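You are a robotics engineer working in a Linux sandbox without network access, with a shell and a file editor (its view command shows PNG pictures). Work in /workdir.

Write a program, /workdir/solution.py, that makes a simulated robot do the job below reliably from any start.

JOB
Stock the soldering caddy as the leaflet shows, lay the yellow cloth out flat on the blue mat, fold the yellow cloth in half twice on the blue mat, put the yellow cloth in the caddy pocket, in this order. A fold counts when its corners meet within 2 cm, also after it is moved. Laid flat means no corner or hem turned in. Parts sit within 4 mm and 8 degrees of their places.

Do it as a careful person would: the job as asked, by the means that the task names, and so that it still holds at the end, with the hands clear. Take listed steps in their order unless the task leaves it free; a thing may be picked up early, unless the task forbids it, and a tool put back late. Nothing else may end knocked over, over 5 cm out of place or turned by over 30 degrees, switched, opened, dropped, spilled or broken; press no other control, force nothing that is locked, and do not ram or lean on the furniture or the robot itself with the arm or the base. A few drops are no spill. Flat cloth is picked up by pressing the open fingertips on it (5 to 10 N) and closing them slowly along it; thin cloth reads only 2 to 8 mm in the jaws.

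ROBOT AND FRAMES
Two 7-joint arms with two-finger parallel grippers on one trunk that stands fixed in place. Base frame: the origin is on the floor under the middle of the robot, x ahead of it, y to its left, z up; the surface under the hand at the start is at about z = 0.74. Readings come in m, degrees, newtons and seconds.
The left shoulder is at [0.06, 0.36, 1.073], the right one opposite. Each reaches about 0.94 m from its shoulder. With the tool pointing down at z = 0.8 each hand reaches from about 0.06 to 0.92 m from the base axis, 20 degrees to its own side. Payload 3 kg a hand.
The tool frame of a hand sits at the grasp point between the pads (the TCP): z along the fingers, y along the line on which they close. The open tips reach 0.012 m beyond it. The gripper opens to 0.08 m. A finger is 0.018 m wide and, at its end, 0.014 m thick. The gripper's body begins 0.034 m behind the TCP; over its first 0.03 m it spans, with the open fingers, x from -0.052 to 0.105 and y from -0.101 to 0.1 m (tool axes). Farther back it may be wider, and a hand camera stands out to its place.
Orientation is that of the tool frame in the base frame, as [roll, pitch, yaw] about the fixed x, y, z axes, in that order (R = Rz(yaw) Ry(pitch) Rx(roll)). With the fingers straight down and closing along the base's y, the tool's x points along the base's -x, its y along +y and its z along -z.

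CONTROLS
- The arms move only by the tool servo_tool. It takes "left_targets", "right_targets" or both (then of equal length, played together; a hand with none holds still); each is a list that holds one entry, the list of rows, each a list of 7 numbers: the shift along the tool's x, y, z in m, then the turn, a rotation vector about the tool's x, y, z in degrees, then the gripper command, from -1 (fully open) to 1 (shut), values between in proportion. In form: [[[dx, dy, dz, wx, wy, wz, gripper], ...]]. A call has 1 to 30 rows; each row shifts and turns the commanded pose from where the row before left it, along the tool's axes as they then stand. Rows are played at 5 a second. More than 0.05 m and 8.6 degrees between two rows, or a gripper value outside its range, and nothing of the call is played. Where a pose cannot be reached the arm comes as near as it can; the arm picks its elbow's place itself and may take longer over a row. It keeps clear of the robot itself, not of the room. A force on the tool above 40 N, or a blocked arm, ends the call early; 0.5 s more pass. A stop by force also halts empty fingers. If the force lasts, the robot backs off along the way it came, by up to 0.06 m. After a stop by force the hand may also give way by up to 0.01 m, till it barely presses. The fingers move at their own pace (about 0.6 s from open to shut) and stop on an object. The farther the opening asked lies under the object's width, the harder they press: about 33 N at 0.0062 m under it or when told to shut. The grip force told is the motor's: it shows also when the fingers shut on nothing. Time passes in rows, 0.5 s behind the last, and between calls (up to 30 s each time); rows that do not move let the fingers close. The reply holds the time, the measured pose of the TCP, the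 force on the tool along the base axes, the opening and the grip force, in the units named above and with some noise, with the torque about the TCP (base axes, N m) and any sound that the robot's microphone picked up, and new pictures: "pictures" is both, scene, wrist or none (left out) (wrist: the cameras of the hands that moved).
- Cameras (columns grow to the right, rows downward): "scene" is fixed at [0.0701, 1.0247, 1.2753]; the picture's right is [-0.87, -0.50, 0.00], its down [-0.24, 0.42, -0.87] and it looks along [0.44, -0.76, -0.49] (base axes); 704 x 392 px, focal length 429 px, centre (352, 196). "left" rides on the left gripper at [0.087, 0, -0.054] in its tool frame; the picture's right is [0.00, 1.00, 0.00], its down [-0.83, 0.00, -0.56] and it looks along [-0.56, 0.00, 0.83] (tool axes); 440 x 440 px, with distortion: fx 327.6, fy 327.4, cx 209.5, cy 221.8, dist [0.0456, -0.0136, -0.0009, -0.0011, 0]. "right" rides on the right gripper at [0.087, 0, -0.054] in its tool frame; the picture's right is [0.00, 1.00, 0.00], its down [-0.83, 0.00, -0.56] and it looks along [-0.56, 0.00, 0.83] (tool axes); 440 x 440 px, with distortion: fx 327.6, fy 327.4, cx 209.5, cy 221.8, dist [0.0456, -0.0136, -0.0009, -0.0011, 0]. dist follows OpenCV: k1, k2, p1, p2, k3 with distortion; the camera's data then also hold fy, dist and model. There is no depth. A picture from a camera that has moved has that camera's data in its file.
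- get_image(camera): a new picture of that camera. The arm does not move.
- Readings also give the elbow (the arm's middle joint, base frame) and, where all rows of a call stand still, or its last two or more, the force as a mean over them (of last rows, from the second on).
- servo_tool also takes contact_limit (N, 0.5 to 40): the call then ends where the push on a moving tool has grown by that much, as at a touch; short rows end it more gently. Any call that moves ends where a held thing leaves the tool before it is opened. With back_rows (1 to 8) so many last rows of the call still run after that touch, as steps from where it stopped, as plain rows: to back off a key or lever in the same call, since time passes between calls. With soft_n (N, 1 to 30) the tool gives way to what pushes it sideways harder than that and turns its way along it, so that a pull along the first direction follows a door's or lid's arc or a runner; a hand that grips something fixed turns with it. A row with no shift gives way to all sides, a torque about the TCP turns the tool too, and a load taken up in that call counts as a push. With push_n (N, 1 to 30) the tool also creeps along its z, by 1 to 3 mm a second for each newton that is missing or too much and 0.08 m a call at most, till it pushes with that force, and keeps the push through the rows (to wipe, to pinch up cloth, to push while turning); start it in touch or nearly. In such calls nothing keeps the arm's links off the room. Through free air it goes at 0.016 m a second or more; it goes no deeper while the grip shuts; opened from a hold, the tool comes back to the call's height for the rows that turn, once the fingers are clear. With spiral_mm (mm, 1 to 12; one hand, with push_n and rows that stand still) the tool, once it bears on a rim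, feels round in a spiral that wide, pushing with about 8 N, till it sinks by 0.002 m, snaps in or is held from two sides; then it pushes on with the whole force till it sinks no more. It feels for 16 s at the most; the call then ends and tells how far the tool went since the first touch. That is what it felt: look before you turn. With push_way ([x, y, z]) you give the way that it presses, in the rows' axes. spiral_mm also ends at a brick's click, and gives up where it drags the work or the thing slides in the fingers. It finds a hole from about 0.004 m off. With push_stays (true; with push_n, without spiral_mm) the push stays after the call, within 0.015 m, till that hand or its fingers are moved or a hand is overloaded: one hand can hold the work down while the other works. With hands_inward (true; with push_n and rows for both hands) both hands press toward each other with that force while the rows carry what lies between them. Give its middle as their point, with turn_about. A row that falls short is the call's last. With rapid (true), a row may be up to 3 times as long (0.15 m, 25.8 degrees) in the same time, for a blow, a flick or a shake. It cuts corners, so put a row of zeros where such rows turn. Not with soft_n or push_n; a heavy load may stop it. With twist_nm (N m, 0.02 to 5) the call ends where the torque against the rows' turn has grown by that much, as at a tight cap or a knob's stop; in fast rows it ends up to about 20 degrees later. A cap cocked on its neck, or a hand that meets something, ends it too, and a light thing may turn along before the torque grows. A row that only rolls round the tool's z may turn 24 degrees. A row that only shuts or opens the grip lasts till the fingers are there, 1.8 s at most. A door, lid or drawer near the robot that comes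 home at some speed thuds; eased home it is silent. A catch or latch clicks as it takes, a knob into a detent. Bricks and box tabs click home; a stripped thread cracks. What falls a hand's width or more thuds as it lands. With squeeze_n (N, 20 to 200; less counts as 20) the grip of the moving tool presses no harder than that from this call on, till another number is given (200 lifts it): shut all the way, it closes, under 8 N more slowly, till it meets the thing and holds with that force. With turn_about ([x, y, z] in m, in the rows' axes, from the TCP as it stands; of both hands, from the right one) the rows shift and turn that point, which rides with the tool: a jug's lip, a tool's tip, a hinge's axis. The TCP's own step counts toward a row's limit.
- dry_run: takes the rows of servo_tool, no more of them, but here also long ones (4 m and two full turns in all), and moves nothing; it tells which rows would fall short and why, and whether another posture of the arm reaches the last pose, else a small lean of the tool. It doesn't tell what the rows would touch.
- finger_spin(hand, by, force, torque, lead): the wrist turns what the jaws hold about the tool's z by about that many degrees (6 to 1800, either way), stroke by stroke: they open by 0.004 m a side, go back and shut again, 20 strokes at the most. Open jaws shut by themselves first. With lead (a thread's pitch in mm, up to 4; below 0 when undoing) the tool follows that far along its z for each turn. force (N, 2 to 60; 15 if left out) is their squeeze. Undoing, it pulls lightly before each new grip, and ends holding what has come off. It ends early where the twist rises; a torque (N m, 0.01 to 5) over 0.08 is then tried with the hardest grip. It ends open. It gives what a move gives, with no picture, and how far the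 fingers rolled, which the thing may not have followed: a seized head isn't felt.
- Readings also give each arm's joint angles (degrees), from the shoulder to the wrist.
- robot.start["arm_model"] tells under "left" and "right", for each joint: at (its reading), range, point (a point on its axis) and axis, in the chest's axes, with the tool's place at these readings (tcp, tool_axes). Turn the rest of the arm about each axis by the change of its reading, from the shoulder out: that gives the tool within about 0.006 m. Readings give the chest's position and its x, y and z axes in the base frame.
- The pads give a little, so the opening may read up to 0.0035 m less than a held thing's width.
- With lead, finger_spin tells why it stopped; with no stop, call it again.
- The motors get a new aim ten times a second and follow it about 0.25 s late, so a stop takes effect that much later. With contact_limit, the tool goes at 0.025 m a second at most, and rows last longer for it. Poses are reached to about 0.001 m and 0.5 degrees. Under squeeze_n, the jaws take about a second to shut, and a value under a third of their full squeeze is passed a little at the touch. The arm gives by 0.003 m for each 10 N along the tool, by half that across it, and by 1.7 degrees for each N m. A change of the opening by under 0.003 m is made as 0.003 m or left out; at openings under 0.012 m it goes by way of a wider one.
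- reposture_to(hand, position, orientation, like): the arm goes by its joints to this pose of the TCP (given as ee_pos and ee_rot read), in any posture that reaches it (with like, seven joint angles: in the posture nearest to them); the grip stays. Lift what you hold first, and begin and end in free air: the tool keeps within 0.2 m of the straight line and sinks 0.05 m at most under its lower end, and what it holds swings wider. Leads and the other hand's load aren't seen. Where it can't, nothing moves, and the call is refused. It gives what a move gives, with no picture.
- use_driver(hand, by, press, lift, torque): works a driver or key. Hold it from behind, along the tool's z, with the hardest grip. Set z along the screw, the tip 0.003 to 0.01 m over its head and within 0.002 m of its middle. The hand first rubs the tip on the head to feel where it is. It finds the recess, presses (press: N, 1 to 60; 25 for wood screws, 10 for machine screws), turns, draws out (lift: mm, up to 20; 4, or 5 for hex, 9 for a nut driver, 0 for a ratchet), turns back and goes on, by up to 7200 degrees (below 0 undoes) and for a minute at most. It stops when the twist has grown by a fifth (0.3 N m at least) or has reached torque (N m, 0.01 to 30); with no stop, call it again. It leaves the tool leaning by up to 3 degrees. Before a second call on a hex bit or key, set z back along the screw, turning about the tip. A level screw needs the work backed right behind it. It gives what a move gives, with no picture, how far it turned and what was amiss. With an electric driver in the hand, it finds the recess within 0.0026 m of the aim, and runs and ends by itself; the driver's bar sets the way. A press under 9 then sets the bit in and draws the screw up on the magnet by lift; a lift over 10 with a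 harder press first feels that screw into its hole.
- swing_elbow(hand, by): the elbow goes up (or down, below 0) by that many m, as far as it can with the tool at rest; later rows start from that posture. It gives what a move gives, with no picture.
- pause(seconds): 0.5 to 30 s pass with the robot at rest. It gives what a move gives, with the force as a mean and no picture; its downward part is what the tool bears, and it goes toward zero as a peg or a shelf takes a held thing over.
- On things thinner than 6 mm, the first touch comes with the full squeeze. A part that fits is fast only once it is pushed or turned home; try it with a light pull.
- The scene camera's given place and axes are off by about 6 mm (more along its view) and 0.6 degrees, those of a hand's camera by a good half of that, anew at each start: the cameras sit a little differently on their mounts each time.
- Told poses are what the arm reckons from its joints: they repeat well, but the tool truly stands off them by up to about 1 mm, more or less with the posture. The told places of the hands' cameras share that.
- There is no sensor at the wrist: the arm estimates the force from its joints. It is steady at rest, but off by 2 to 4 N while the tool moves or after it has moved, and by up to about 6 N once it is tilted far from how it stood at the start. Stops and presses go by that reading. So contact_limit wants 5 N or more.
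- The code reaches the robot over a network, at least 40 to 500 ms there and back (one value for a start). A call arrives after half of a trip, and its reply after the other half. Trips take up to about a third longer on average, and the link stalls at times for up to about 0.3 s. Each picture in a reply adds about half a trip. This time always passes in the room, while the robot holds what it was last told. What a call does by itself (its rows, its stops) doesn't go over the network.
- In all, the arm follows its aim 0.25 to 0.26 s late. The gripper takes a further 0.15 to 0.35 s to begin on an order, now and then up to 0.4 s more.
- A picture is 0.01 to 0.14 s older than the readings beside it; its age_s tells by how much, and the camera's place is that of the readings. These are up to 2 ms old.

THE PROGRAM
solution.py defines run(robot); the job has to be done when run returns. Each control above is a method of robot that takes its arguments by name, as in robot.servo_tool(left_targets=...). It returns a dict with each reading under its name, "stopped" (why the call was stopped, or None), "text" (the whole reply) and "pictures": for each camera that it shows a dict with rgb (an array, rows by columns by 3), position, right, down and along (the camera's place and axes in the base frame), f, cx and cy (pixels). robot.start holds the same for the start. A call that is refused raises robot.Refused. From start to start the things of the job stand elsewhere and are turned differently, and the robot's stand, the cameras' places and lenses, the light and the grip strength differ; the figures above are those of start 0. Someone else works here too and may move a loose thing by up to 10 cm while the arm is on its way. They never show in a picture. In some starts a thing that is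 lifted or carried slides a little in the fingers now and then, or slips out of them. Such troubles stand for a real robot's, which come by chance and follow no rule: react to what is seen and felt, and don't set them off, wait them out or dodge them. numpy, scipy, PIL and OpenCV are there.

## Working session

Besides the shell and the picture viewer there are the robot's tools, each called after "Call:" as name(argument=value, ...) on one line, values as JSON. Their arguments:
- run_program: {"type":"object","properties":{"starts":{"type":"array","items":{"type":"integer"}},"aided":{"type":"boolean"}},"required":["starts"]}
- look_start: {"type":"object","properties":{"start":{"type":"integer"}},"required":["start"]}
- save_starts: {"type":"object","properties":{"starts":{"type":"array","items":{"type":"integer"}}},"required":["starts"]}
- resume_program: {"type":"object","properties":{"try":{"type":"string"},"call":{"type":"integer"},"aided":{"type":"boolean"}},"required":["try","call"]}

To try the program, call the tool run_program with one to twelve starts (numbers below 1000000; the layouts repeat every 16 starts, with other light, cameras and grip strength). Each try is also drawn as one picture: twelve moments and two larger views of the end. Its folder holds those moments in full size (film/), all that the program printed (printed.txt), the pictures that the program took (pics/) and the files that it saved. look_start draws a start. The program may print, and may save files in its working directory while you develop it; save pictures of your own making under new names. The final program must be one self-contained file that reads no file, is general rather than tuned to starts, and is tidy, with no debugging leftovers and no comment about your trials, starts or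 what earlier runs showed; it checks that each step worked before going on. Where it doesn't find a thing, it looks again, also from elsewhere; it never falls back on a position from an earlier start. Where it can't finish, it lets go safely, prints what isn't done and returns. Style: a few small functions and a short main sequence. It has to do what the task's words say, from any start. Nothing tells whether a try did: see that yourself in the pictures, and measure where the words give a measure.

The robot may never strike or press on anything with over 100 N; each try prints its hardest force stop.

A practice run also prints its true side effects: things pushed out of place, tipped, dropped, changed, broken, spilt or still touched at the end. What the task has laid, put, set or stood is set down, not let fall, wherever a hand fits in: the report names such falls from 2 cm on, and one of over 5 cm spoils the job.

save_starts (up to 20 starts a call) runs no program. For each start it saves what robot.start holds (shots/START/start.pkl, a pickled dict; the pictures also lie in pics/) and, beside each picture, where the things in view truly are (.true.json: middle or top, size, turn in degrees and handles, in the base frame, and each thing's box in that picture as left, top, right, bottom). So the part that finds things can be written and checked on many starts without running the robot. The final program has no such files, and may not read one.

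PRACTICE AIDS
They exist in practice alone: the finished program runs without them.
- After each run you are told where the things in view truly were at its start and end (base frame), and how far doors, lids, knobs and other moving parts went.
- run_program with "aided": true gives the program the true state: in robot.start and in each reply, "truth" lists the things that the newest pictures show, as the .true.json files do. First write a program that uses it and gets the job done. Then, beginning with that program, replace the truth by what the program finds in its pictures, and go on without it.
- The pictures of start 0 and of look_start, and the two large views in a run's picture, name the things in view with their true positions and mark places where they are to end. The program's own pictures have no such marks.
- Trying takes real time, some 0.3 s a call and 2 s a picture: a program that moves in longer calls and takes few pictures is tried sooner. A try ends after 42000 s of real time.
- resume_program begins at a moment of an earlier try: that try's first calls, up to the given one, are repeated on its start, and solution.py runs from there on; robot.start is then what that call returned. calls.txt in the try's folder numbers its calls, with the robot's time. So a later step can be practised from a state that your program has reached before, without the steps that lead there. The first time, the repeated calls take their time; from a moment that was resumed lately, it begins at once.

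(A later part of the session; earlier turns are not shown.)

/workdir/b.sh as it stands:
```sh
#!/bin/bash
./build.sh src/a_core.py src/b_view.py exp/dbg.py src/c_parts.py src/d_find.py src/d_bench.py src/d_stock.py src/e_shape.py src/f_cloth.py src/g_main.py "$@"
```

```bash
cd /workdir && cat src/d_bench.py src/d_stock.py
```

```text
# ---------------------------------------------------------------- the bench

CELL = 0.002
LEVELS = MAT + 0.0001 + np.r_[np.arange(0, 0.11, 0.002), np.arange(0.11, 0.28, 0.01)]
FIXTURES = [box((-0.135, -0.285, -0.032), (0.135, 0.215, -0.022)), box((-0.106, -0.271, -0.03), (0.106, 0.065, -0.018)),
            box((-0.122, -0.285, -0.03), (0.122, -0.27, -0.012)), box((-0.122, 0.06, -0.03), (0.122, 0.082, -0.012)),
            box((-0.106, -0.064, -0.02), (0.106, 0.065, 0)), box((-0.106, -0.271, -0.02), (0.106, -0.264, 0)),
            box((-0.106, -0.271, -0.02), (-0.1, 0, 0)), box((0.1, -0.271, -0.02), (0.106, 0, 0)),
            box((0.025, -0.82, -0.032), (0.3, -0.775, 0.015)), box((-0.2, -0.82, -0.032), (0.3, -0.797, 0.015))]
SHELF = np.array([0.25, 0.11, 0.285])


class Bench:
    """Where the caddy and the parts are, and where the mat has been seen to be free."""

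    def __init__(self, caddy, parts, views):
        self.caddy, self.parts = caddy, parts
        board = placed(np.mgrid[-0.12:0.12:0.005, 0.085:0.205:0.005, -0.022:-0.021].reshape(3, -1).T, caddy)
        self.grey = np.nanmedian(np.vstack([sample(view.rgb, view.pixels(board), np.nan) for view in views]), 0)
        self.grid = np.mgrid[-0.36:0.46:CELL, -0.8:0.66:CELL, 0:1][..., 0].transpose(1, 2, 0) + above(caddy[0], 0)
        self.free = self.grid[..., 0] < caddy[0][0] + np.where(self.grid[..., 1] < caddy[0][1] - 0.66, 0.28, 0.15)
        self.corner, self.pocket = placed(np.array([[-0.185, -0.285, 0], [0, -0.164, 0]]), caddy)[:, :2]

    def note(self, view):
        self.free |= sample((blue(view) | yellow(view)) & ~view.covered_by(view.fingers, 3), view.pixels(self.grid)) > 0.5
        return classify(view, self.parts, self.grey)

    def cells(self, points):
        return (points[..., :2] - self.grid[0, 0, :2]) / CELL

    def footprint(self, corners):
        mask = np.zeros(self.free.shape, np.uint8)
        return cv2.fillConvexPoly(mask, cv2.convexHull(np.int32(self.cells(corners)[:, ::-1] * 16)), 1, shift=4) > 0

    def solids(self, but=()):
        return [solid for part in self.parts if part.pose and part not in but for solid in part.at()]

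    def heights(self, solids, sides):
        """The height of everything on the bench; what is not known is taken to rise like the leaflet, its sides so many times steeper."""
        for solid in solids:
            self.free |= cv2.dilate(np.uint8(self.footprint(solid)), np.ones((7, 7))) > 0
        patches = ndimage.label(self.free)[0]
        heights = MAT + np.clip(2.7 * CELL * (ndimage.distance_transform_edt(patches != patches[0, 0], (1, sides)) - 1), 0, 0.265)
        for solid in [placed(corners, self.caddy) for corners in FIXTURES] + solids:
            faces, under = ConvexHull(solid).equations, self.footprint(solid)
            faces = faces[faces[:, 2] > 0.05]
            heights[under] = np.maximum(heights[under], ((self.grid[under][:, :2] @ faces[:, :2].T + faces[:, 3]) / -faces[:, 2]).min(1))
        return heights

    def under_shelf(self, pose):
        """Whether the hand keeps clear of the wall shelf behind the board."""
        return not (placed(placed(PALM_SKIN, pose), inverse(self.caddy)) > SHELF).all(1).any()

    def seat(self, part, yaw):
        return compose(self.caddy, (np.r_[part.hole, HOLE_FLOOR - CADDY_TOP + part.size[2] / 2], turn(UP, yaw)))


def skin(solids, step):
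    """Points all over the faces of convex solids."""
    weights = np.array([(a, b, 40 - a - b) for a in range(41) for b in range(41 - a)]) / 40
    points = np.vstack([weights @ corners[face] for corners in solids for face in ConvexHull(corners).simplices])
    return points[np.unique(np.round(points / step), axis=0, return_index=True)[1]]


PALM_SKIN = skin(PALM, 0.008)
FINGER_SKIN = skin([box((-0.009, 0, -0.008), (0.009, 0.014, 0.012)), box((-0.0105, 0.005, -0.034), (0.0105, 0.027, -0.008))], 0.003)


class Terrain:
    """The room that the bench leaves to a hand that comes straight down."""

    def __init__(self, bench, solids, sides=1):
        self.bench, self.heights = bench, bench.heights(solids, sides)
        gaps = [cv2.distanceTransform(np.uint8(self.heights < z), cv2.DIST_L2, 5) * CELL for z in LEVELS]
        self.gaps = np.array([0 * gaps[0]] + gaps, np.float32)

    def cell(self, points):
        return tuple(np.clip(np.int32(self.bench.cells(points) + 0.5), 0, np.array(self.heights.shape) - 1).T)

    def room(self, points):
        """The level distance from each point to anything that is as high."""
        return self.gaps[(np.searchsorted(LEVELS, points[:, 2]), *self.cell(points))] - CELL / 2

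    def room_for_hand(self, pose, opening):
        finger = FINGER_SKIN + [0, opening / 2, 0]
        return min(self.room(placed(np.r_[finger, finger * [1, -1, 1]], raised(pose, -0.001))).min(),
                   self.room(placed(PALM_SKIN, raised(pose, -0.003))).min() - 0.005)

    def keep_off(self, p, R):
        """The place, drawn back as far as it takes to keep the gripper's body off the things on the bench."""
        places, palm = p + np.arange(0, 0.3, 0.005)[:, None] * [-1, 0, 0.3], PALM_SKIN @ R.T - 0.003 * UP
        q = next((q for q in places if self.room(q + palm).min() > 0.003), p)  #DEV
        if norm(q - p) > 0.001 and p[2] < MAT + 0.06: log("  KEPT OFF", p, q - p)  #DEV
        return next((q for q in places if self.room(q + palm).min() > 0.003), p)
# ---------------------------------------------------------------- stocking: looking

MOUNT = np.array([0.004, 0.004, 0.004, 0.007, 0.007, 0.007])
RIGHT_REST = np.array([0.42, -0.66, 1.1]), tool(0)


def look_around(rig, caddy, yaws, beside=0.16):
    """Pictures of the board and the mat round it from several sides."""
    rig.lift(["left"], CRUISE)
    middle, views = placed(np.array([0, beside, 0]), caddy)[:2], []
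    for yaw in sorted(yaws, reverse=bool(split("left", *rig.pose("left"))[5] > -50)):
        rig.go({"left": [(*camera_at(above(middle - toward(yaw) * 0.15, 0.4), yaw, 13), 0.08)]})
        rig.unwind("left")
        views.append(rig.view("left"))
    return views


def set_right_camera(rig, parts, caddy):
    """Sets the right camera's mount right by the caddy's holes."""
    rig.travel("left", above(caddy[0][:2] + [0, 0.3], 0.28), tool(-60))
    views = []
    for offset, height, yaw in (((-0.02, -0.2), 0.36, 80), ((0, -0.12), 0.18, 100), ((-0.12, -0.1), 0.28, 30)):
        rig.travel("right", *in_reach("right", above(caddy[0][:2] + offset, height), tool(yaw)))
        views.append(rig.view("right"))
    rig.mount["right"] = fit_caddy(views, parts, caddy, np.zeros(6), np.r_[0.0005, 0.0005, 0.0002, 0, 0, 0.002, MOUNT], (14, 8, 4, 2, 2))[1]
    log("right mount", rig.mount["right"], np.concatenate(fit_caddy.last[1]).std())  #DEV
    rig.travel("right", *RIGHT_REST)


def meet_bench(rig):
    """Finds the caddy, uses its holes to set the cameras' mounts right, and finds the parts."""
    parts = leaflet_parts()
    rig.lift(HANDS, 0.3)
    rig.travel("right", *RIGHT_REST)
    for place in ((0.4, 0.25, 1.17), (0.4, 0.05, 1.17), (0.4, 0.5, 1.17), (0.48, 0.25, 1.12), (0.3, 0.25, 1.2)):
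        rig.go({"left": [(*camera_at(np.array(place), 0, 18), 0.08)]})
        views = [rig.view("left")]
        caddy = find_caddy(views[0], parts)
        if caddy:
            break
    else:
        raise Unfinished("the caddy was not found")
    for yaw in SIDES[0]:
        rig.go({"left": [(above(caddy[0], 0.17), tool(yaw))]})
        views.append(rig.view("left"))
    views += look_around(rig, caddy, SIDES[0])
    caddy, rig.mount["left"] = fit_caddy(views[1:], parts, caddy, np.zeros(6), np.r_[0.01, 0.01, 0.0002, 0, 0, 0.05, MOUNT], (14, 8, 4, 2, 2))
    log("caddy", caddy[0], heading(caddy[1][:, 0]), rig.mount["left"])  #DEV
    views[0].aim(rig.mount["left"])
    bench = Bench(caddy, parts, views[-3:])
    survey(rig, bench, [bench.note(view) for view in views][-3:])
    set_right_camera(rig, parts, caddy)
    return bench


def shows(view, part, others):
    """The share of the part's upper body that has its colour in a picture; nan if it can't be seen there."""
    spots = np.array([(x, y, part.shoulder - z) for x in (-0.004, 0.004) for y in (-0.004, 0.004) for z in (0.002, 0.008)])
    return np.mean(sample(likeness(view, part, others), view.pixels(placed(spots, part.pose)), np.nan))


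def search(bench, views, parts):
    """Finds these parts in the pictures, unless they showed better in earlier ones."""
    for part in parts:
        earlier = part.pose, part.support, part.views
        part.pose, part.support, part.views = max((*locate(views, part, bench.parts, bench.caddy), views), earlier, key=lambda fit: fit[1])
    for part in (part for part in parts if part.pose and part.views is views):
        likes = [likeness(view, part, bench.parts) for view in views]
        find_top(views if part.is_box else [], likes, part)
        part.pose = settle(views, likes, part, part.pose)[0]
        part.seated = norm(part.pose[0] - bench.seat(part, 0)[0]) < 0.005 and part.tilt() < 8
        tell(part, "survey %.2f" % part.support)  #DEV


def survey(rig, bench, views):
    """Checks the seated parts and finds the others, looking further left for any that don't show well."""
    for part in bench.parts:
        part.seated = part.seated and sum(shows(view, part, bench.parts) < 0.4 for view in views) < 2
        if not part.seated:
            part.pose, part.support, part.sure = None, 0, 0
    search(bench, views, [part for part in bench.parts if not part.seated])
    doubtful = [part for part in bench.parts if not part.seated and part.support < WELL_SEEN]
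    if doubtful:
        log("  FURTHER", [part.name for part in doubtful])  #DEV
        search(bench, [bench.note(view) for view in look_around(rig, bench.caddy, (70, 0, -70), 0.38)], doubtful)


def look_again(rig, bench, part):
    """Takes a close look at a part; tells whether it and its neighbours are still about where they were."""
    views, before = [bench.note(rig.view("left")), *part.views], part.pose
    likes = [likeness(view, part, bench.parts) for view in views]
    part.pose, support = refine(views[:1], likes, part, before, ON_THE_LEVEL, (10, 5, 3, 2))
    if part.views and norm(part.pose[0] - before[0]) < 0.004:
        part.pose = settle(views, likes, part, part.pose)[0]
    gone = [other for other in bench.parts if other.pose and not other.seated and norm(other.pose[0] - other.missed_at) > 0.005
            and shows(views[0], other, bench.parts) < 0.2]
    for other in gone:
        other.missed_at = other.pose[0]
    tell(part, "again %.2f moved %s gone %s" % (support, np.round((part.pose[0] - before[0]) * 1000, 1), [o.name for o in gone]))  #DEV
    find_top(views[:1], likes, part)
    return not gone and (support > 0.2 or np.isnan(shows(views[0], part, bench.parts)))


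# ---------------------------------------------------------------- stocking: planning

SIDES = (70, -50, -170), (40, -30, -120), (10, -80, -160)
SLACK, TIGHT = 0.012, 0.005
CRUISE = 0.195
STOCKING_TIME = 2500


def ease(terrain, pose, opening):
    """How comfortably the left hand comes down to a pose; below 0 it can't."""
    (p, R), high = pose, (above(pose[0], CRUISE), pose[1])
    reach = min(reach_left("left", *pose), reach_left("left", *high)) if R[2, 2] < -0.47 else -1
    folded = norm((p - 0.21 * R[:, 2] - SHOULDER["left"])[:2]) < 0.4
    room = terrain.room_for_hand(pose, opening) if reach > -0.052 * folded else 0
    if room < 0.0005 or not terrain.bench.under_shelf(high):
        return -9
    wrist = min(150 - abs(split("left", p, R)[5] - easy_yaw("left", p - 0.21 * R[:, 2])), 2 * (wrist_bend("left", *high) - 20))
    return -9 if wrist < 0 else 1 + 150 * min(room, 0.007) + 8 * min(reach, 0.03) + min(wrist, 50) / 200 - np.arccos(min(-R[2, 2], 1)) / 1.6


def grips_on(part, pose):
    """The tool poses that hold a part, each with the width held and a worth; a short one that lies may be held by its ends."""
    p, R = pose
    if not part.is_box and R[2, 2] < 0.999:
        R = R @ turn(UP, heading(R[2]))
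    depths = {min(depth, part.shoulder) for depth in (0.001, 0.009, 0.018, 0.03)}
    pitches = {side * pitch for side in (1, -1) for pitch in (0, 15, 30, 35, 40, 45, 60, 75, 90, 105, 120)}
    for spin, pitch, depth in itertools.product(range(0, 360, 90 if part.is_box else 15), pitches, depths):
        q, S = compose((p, R), (UP * (part.shoulder - depth), tool(spin, pitch)))
        width = part.size[0 if spin % 180 else 1]
        if S[2, 2] < -0.47 and abs(S[2, 1]) < 0.3:
            lowest = p[2] - part.depth(R) + 0.004 + tip_depth(S, width + SLACK)
            for rise in (0, 0.0045)[:1 + (q[2] < lowest)]:
                yield (np.r_[q[:2], max(q[2], lowest + rise)], S), width, 0.3 * (depth > 0.005) - 5 * depth - abs(S[2, 1]) - 100 * rise
    for side, pitch in itertools.product((90, -90), (0, 20, -20)):
        if abs(R[2, 2]) < 0.3 and part.size[2] < 0.066:
            S = tool(heading(R[:, 2]) + side, pitch)
            yield (p + UP * max(0.004 + tip_depth(S, part.size[2] + SLACK) - part.depth(R), 0), S), part.size[2], -1


def picks(bench, part, others):
    """The grips that the hand can get to between other solids, the best first: worth, tool pose, width held and opening."""
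    found, terrain = [], Terrain(bench, others + [0.88 * solid + 0.12 * part.pose[0] for solid in part.at()])
    for pose, width, worth in grips_on(part, part.pose):
        for slack, loss in ((SLACK, 0), (TIGHT, 0.6)):
            comfort = ease(terrain, pose, width + slack)
            if comfort > 0:
                found.append((worth + comfort - loss, pose, width, width + slack))
                break
    return sorted(found, key=lambda pick: -pick[0])


def boxed_in(bench, part):
    """Whether a part would be much harder to get at once those before it are seated."""
    earlier = bench.parts[:bench.parts.index(part)]
    seated = [solid for other in earlier for solid in other.at(bench.seat(other, 90))]
    now, then = (max([0] + [pick[0] for pick in picks(bench, part, others)])
                 for others in (bench.solids([part]), bench.solids(earlier + [part]) + seated))
    return then < min(1.6, now - 0.3)


def free_spots(bench, terrain, to_stay=False):
    """Two places on the mat beside the board with room round them; what is to stay there keeps off the handiest one."""
    spots = placed(np.mgrid[-0.1:0.13:0.02, 0.275:0.43:0.02, -0.018:-0.017].reshape(3, -1).T, bench.caddy)
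    radii = norm(spots[:, :2] - SHOULDER["left"][:2])
    worths = np.minimum(terrain.room(spots), 0.07 if to_stay else 0.11) - 0.2 * abs(radii - (0.62 if to_stay else 0.44))
    best = spots[np.argmax(worths)]
    return [best, spots[np.argmax(worths - (norm(spots - best) < 0.07))]]


def can_be_raised(terrain, part, pose, uprights):
    """Whether a part that lies in this pose could be stood up in one go."""
    grips = ((hand, compose(inverse(pose), hand), width) for hand, width, _ in grips_on(part, pose))
    return any(grip[1][2, 2] < -0.47 and ease(terrain, hand, width + SLACK) > 1
               and any(ease(terrain, compose(goal, grip), width + TIGHT) > 1 for goal in uprights) for hand, grip, width in grips)


def goals_for(bench, terrain, part, seat):
    """Where to take a part next, as lists of poses, the best list first: into its hole, upright on the mat, or lying there."""
    if seat and part.tilt() < 6:
        yield [bench.seat(part, yaw) for yaw in ((90, 270) if part.is_box else range(0, 360, 15))]
    turns = [turn(UP, yaw) for yaw in range(0, 360, 30)]
    for to_stay in [True] * (not seat) + [False]:
        uprights = [(above(spot, part.size[2] / 2), R) for spot in free_spots(bench, terrain, to_stay) for R in turns]
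        yield uprights
    lying = at_rest(part, part.pose)[1] if 45 < part.tilt() < 135 else turn([1, 0, 0], 90)
    poses = [(above(p, part.depth(lying)), R @ lying) for p, R in uprights]
    yield [(p, R) for p, R in poses if (norm(p - part.pose[0]) > 0.04 or angle_between(R, lying) > 45) and can_be_raised(terrain, part, (p, R), uprights)]


def path_between(start, end):
    """Straight up, across at a safe height, and straight down."""
    return [(above(start[0], max(CRUISE, start[0][2] - MAT)), start[1]), (above(end[0], CRUISE), end[1]), end]


def plan_shift(rig, bench, part, seat):
    """The best grip (in the part's axes), the width held, the opening and the part's goal; None if there is no way."""
    choices, terrain = picks(bench, part, bench.solids([part])), Terrain(bench, bench.solids([part]))
    for goals in goals_for(bench, terrain, part, seat):
        plans = []
        for worth, pose, width, opening in choices:
            grip = compose(inverse(part.pose), pose)
            for goal in goals * (len(plans) < 200):
                end = compose(goal, grip)
                comfort = ease(terrain, end, width + TIGHT) - angle_between(pose[1], end[1]) / 900
                plans += [(worth + comfort, pose, end, (grip, width, opening, goal))] * bool(comfort > 0)
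        plans.sort(key=lambda plan: -plan[0])
        for worth, pose, end, plan in [plans[i] for i in (0, 1, 3, 7, 15, 30, 60, 120) if i < len(plans)]:
            ways = {"left": path_between(rig.pose("left"), pose) + path_between(pose, end)}
            high = [row[:2] for row in rig.tracks(ways, 0.24)["left"][3:] if row[0][2] > MAT + CRUISE - 0.001]
            if all(terrain.room_for_hand(row, 0.08) > 0.004 and bench.under_shelf(row) for row in high) and rig.can_reach(ways):
                log("  plan", part.name, "%.2f" % worth, len(choices), len(plans), "pick", split("left", *pose).round(3), "%.4f" % terrain.room_for_hand(pose, plan[2]), "put", split("left", *end).round(3), "%.4f" % terrain.room_for_hand(end, plan[1] + TIGHT), "w", np.array(plan[1:3]))  #DEV
                return plan


# ---------------------------------------------------------------- stocking: moving a part

def come_above(rig, pose, opening):
    ways = path_between(rig.pose("left"), pose)[:2]
    arrived = rig.go({"left": [ways[0], (*ways[1], opening)]})
    rig.unwind("left")
    return arrived


def feel_down(rig, pose, last, opening):
    """Goes down to a pose, the last stretch by touch; tells how far above it the hand ended."""
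    stopped = rig.move({"left": [(*raised(pose, last), opening)]}, 0.12)
    for attempt in range(3):
        if not (stopped or rig.is_at("left", *pose, 0.0035)):
            stopped = rig.move({"left": [(*pose, opening)]}, 0.05, contact_limit=7)
    return rig.pose("left")[0][2] - pose[0][2]


def release(rig, opening):
    """Opens the fingers a little and goes straight up."""
    pose = rig.pose("left")
    rig.play({"left": [(*pose, opening)] * 3})
    rig.move({"left": [raised(pose, 0.008), raised(pose, 0.03), (above(pose[0], CRUISE), None)]}, 0.15)


def holds(rig, width):
    return -0.005 < rig.width("left") - width < 0.002


def take(rig, part, grip, width, opening):
    """Grips the part; tells whether the hand holds it."""
    pose, top = compose(part.pose, grip), np.vstack(part.at())[:, 2].max()
    rig.go({"left": [(above(pose[0], CRUISE - 0.02), pose[1], opening)]})
    if feel_down(rig, pose, top + 0.025 - pose[0][2], opening) < 0.003:
        rig.play({"left": [(*pose, 0)]}, squeeze_n=20)
        say(rig, "  gripped %.4f" % width, ["left"])  #DEV
        if holds(rig, width):
            part.views = []
            return True
    release(rig, opening)


def in_hand(rig, bench, part, grip):
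    """Looks at the held part, which may have slid; gives the picture and the grip as it now is."""
    view, hand = bench.note(rig.view("left")), rig.pose("left")
    part.pose = before = compose(hand, inverse(grip))
    freedom = np.array([0.002, 0.001, 0.006, 0.005, 0.06, 0.01])
    pose, support = refine([view], [likeness(view, part, bench.parts)], part, before, freedom, (16, 10, 5, 3, 2), hand[1])
    slid = placed(-UP * part.size[2] / 2, pose) - placed(-UP * part.size[2] / 2, before)
    log("  in hand %.2f" % support, "foot", (slid * 1000).round(1), "turn", (np.degrees(Rotation.from_matrix(pose[1] @ before[1].T).as_rotvec()) @ hand[1]).round(1), "w", rig.width("left"))  #DEV
    if support > 0.25 and (norm(slid) > 0.0045 or angle_between(pose[1], before[1]) > 3.5):
        part.pose = pose
    tell(part, "held")  #DEV
    return view, compose(inverse(part.pose), hand)


def hover(rig, bench, part, grip, goal):
    """Brings the held part just over its goal and looks at it there; gives the picture and the grip."""
    end = compose(goal, grip)
    if come_above(rig, end, 0):
        rig.go({"left": [raised(end, 0.05)]}, 0.15)
    return in_hand(rig, bench, part, grip)


def press_home(rig, part):
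    """Presses on a part that may stick in its hole; tells whether it is down then."""
    pose = part.pose[0] + UP * (part.size[2] / 2 + 0.012), tool(split("left", *rig.pose("left"))[5])
    rig.go({"left": [(above(pose[0], CRUISE), pose[1], 0)]})
    if feel_down(rig, raised(pose, -0.002), 0.028, 0) > 0.004:
        rig.play({"left": [(*rig.pose("left"), 0)] * 6}, push_n=15)
    short = rig.pose("left")[0][2] - pose[0][2]
    say(rig, "  pressed %.4f" % short, ["left"])  #DEV
    rig.lift(["left"], CRUISE)
    return short < 0.003


def insert(rig, bench, part, grip, width, goal):
    """Puts the held part into its hole, and failing that back on the mat; tells whether it is seated."""
    for attempt in range(3):
        view, grip = hover(rig, bench, part, grip, goal)
        if not holds(rig, width):
            return False
        seen = fit_caddy([view], bench.parts, bench.caddy, rig.mount["left"], np.r_[0.001, 0.001, np.zeros(10)], (4, 2, 2))[0]
        log("  hole", ((seen[0] - bench.caddy[0]) * 1000).round(1))  #DEV
        end = compose((goal[0] + seen[0] - bench.caddy[0] - 0.002 * UP, goal[1]), grip)
        short = feel_down(rig, end, CADDY_TOP - HOLE_FLOOR + 0.008, 0)
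        say(rig, "  down %.4f" % short, ["left"])  #DEV
        if 0.005 < short < 0.035:
            rig.play({"left": [(*rig.pose("left"), 0)] * 5}, push_n=8, spiral_mm=4, push_way=(-end[1][2]).tolist())
            short = rig.pose("left")[0][2] - end[0][2]
            say(rig, "  spiral %.4f" % short, ["left"])  #DEV
        if short < 0.015 and holds(rig, width):
            release(rig, width + TIGHT)
            part.pose = goal
            part.seated = short < 0.005 or press_home(rig, part)
            return part.seated
    spot = free_spots(bench, Terrain(bench, bench.solids([part])))[0]
    set_down(rig, bench, part, grip, width, (above(spot, part.size[2] / 2), goal[1]))
    return False


def set_down(rig, bench, part, grip, width, goal):
    """Sets the held part down on the mat; tells whether that went as planned."""
    end = compose(goal, hover(rig, bench, part, grip, goal)[1])
    if not holds(rig, width):
        return False
    short = feel_down(rig, raised(end, -0.003), 0.028, 0)
    say(rig, "  down %.4f" % short, ["left"])  #DEV
    release(rig, width + SLACK)
    part.pose = goal
    return short < 0.009


def viewpoint(bench, part):
    """A pose from which the left camera has a close look at a part."""
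    poses = [in_reach("left", above(part.pose[0][:2] - toward(-30) * back, CRUISE), tool(-30)) for back in (0.03, 0.07, 0.11, 0.2)]
    return next(filter(bench.under_shelf, poses), poses[-1])


def shift(rig, bench, part, seat):
    """Takes a part one step on toward its hole, or out of the way; tells whether all went as planned, None if there is no way."""
    if part.tilt() > 6 and part.views:
        come_above(rig, viewpoint(bench, part), 0.08)
        if not look_again(rig, bench, part):
            return False
    plan = plan_shift(rig, bench, part, seat)
    if not plan:
        return None
    (grip, width, opening, goal), before = plan, part.pose
    if not (come_above(rig, compose(before, grip), 0.08) and look_again(rig, bench, part)):
        return False
    if norm(part.pose[0] - before[0]) > 0.004 or angle_between(part.pose[1], before[1]) > 8:
        return True
    put = insert if norm(goal[0] - bench.seat(part, 0)[0]) < 0.001 else set_down
    return bool(take(rig, part, grip, width, opening) and put(rig, bench, part, grip, width, goal))


def advance(rig, bench, aside):
    """Takes the next part of the leaflet a step on, after moving aside what is in its way or would be boxed in."""
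    loose = [part for part in bench.parts if not part.seated]
    if not (loose and loose[0].pose):
        return False
    others = [part for part in loose[1:] if part.pose and part not in aside]
    early = [part for part in others if part.tilt() > 45 and boxed_in(bench, part)]
    for part in early + loose[:1] + sorted(others, key=lambda other: norm(other.pose[0] - loose[0].pose[0])):
        say(rig, "== %s" % part.name, [])  #DEV
        done = shift(rig, bench, part, part is loose[0])
        if done is not None:
            aside += [part] * (not part.views)
            return done
    aside.clear()


def stock(rig, bench):
    """Seats the parts in the leaflet's order, looking them all over whenever something is amiss and at the end."""
    sides, aside = itertools.cycle(SIDES), []
    while rig.now["t"] < STOCKING_TIME:
        if not advance(rig, bench, aside):
            survey(rig, bench, [bench.note(view) for view in look_around(rig, bench.caddy, next(sides))])
            if all(part.seated for part in bench.parts):
                return
    raise Unfinished("not in the caddy: " + ", ".join(part.name for part in bench.parts if not part.seated))
```

```bash
cd /workdir && cat exp/e32.py exp/watch.py && ./b.sh exp/watch.py exp/e32.py && (timeout 500 python3 t_smoke3.py 641 2>&1 | tail -5)
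```

```text
PICS='none'; T_END=1500; WALL=2700; STOCK=0
_pocket=into_pocket
def into_pocket(rig,bench,place):
    ok=_pocket(rig,bench,place); log('RESULT',ok,rig.now['t'])
    if ok and (rig.now['t']>T_END-400 or _time.time()-_T0>WALL-700): return True
    return False
KEPT=[]; _WAS={}
import pickle as _pk
_look,_heights,_note=look_at_cloth,corner_heights,note_truth
def note_truth(reply):
    _note(reply)
    for t in reply.get('truth') or []:
        if t['name']!='yellow cloth' and 'centre' in t and WATCH[0]:
            c=np.array(t['centre']); d=norm(c-_WAS.setdefault(t['name'],c))
            if d>.003: log('MOVED',t['name'],round(d*1000),'t',reply.get('t')); _WAS[t['name']]=c
WATCH=[0]
def keep(tag,view,shape,corners,pair):
    KEPT.append(0)
    if tag=="low": return
    _pk.dump(dict(tag=tag,shot=view.shot,at=view.at,R=view.R,fingers=view.fingers,ring=shape.ring,eye=shape.eye,middle=shape.middle,corners=corners,pair=pair,true=true() if 'yellow cloth' in TRUTH else None),open('keep%03d.pkl'%len(KEPT),'wb'))
def peek(rig,bench,shape,u):
    c=shape.corners(u); out=unit(c[1]-SHOULDER['right'][:2]); keep('top',rig.view('right'),shape,c,[1])
    rig.travel('right',*in_reach('right',*camera_at(above(c[1]-out*.05,.2),max(heading(out),20),22))); keep('peek',rig.view('right'),shape,c,[1]); log('PEEK',len(KEPT))
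def corner_heights(rig,bench,shape,corners,hands=HANDS):
    h=_heights(rig,bench,shape,corners,hands); t=true()
    if len(hands)==1: log('OPENCORNER',(h*1000).round(1),'true',((t[:,2]-MAT)*1000).round()); return h
    z=np.array([t[np.argmin(norm(t[:,:2]-c)),2]-MAT for c in corners])
    log('HEIGHTS',len(KEPT),(h*1000).round().astype(int),'true',(z*1000).round().astype(int),'t',rig.now['t']); return h
def look_at_cloth(rig,bench,middle=None,height=.002):
    if middle is None and (rig.now['t']>T_END or _time.time()-_T0>WALL): raise Unfinished('time')
    return _look(rig,bench,middle,height)
def run(robot):
    import traceback
    rig=Rig(robot); note_truth(robot.start); bench=meet_bench(rig)
    log('SETUP',START,(bench.caddy[0].round(4).tolist(),rig.mount['left'].round(4).tolist(),rig.mount['right'].round(4).tolist()))
    if not STOCK:
        for p in bench.parts: p.pose=bench.seat(p,90)
    for step in (stock,stow_cloth)[not STOCK:]:
        WATCH[0]=step is stow_cloth
        try: step(rig,bench); print(step.__name__,'done',rig.now['t'])
        except Unfinished as why: print('UNFINISHED',why); clear_hands(rig)
        except Exception: log(traceback.format_exc()); print('CRASH',step.__name__); clear_hands(rig)
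        say(rig,'END '+step.__name__)
2118 solution.py
  gate 0.0011 [0.0018, 0.0004, -0.0009, -0.0011] [0.002, 0.0115, 0.0165, 0.0155] 1 [0, 0, 0, 1]
HEIGHTS 0 [2, 2, 16, 16] true [3, 3, 18, 18] t 966.4
  gate 0.0014 [0.0027, 0.0004, -0.0009, -0.0005] [0.002, 0.0015, 0.016, 0.0155] 2 [0, 0, 0, 1]
HEIGHTS 0 [0, 1, 1, 1] true [3, 3, 3, 3] t 1029.9
  gate 0.0014 [0.0016, 0.001, 0.0022, -0.0001] [0.0005, 0.001, 0.001, 0.001] 3 [0, 0, 0, 1]
```

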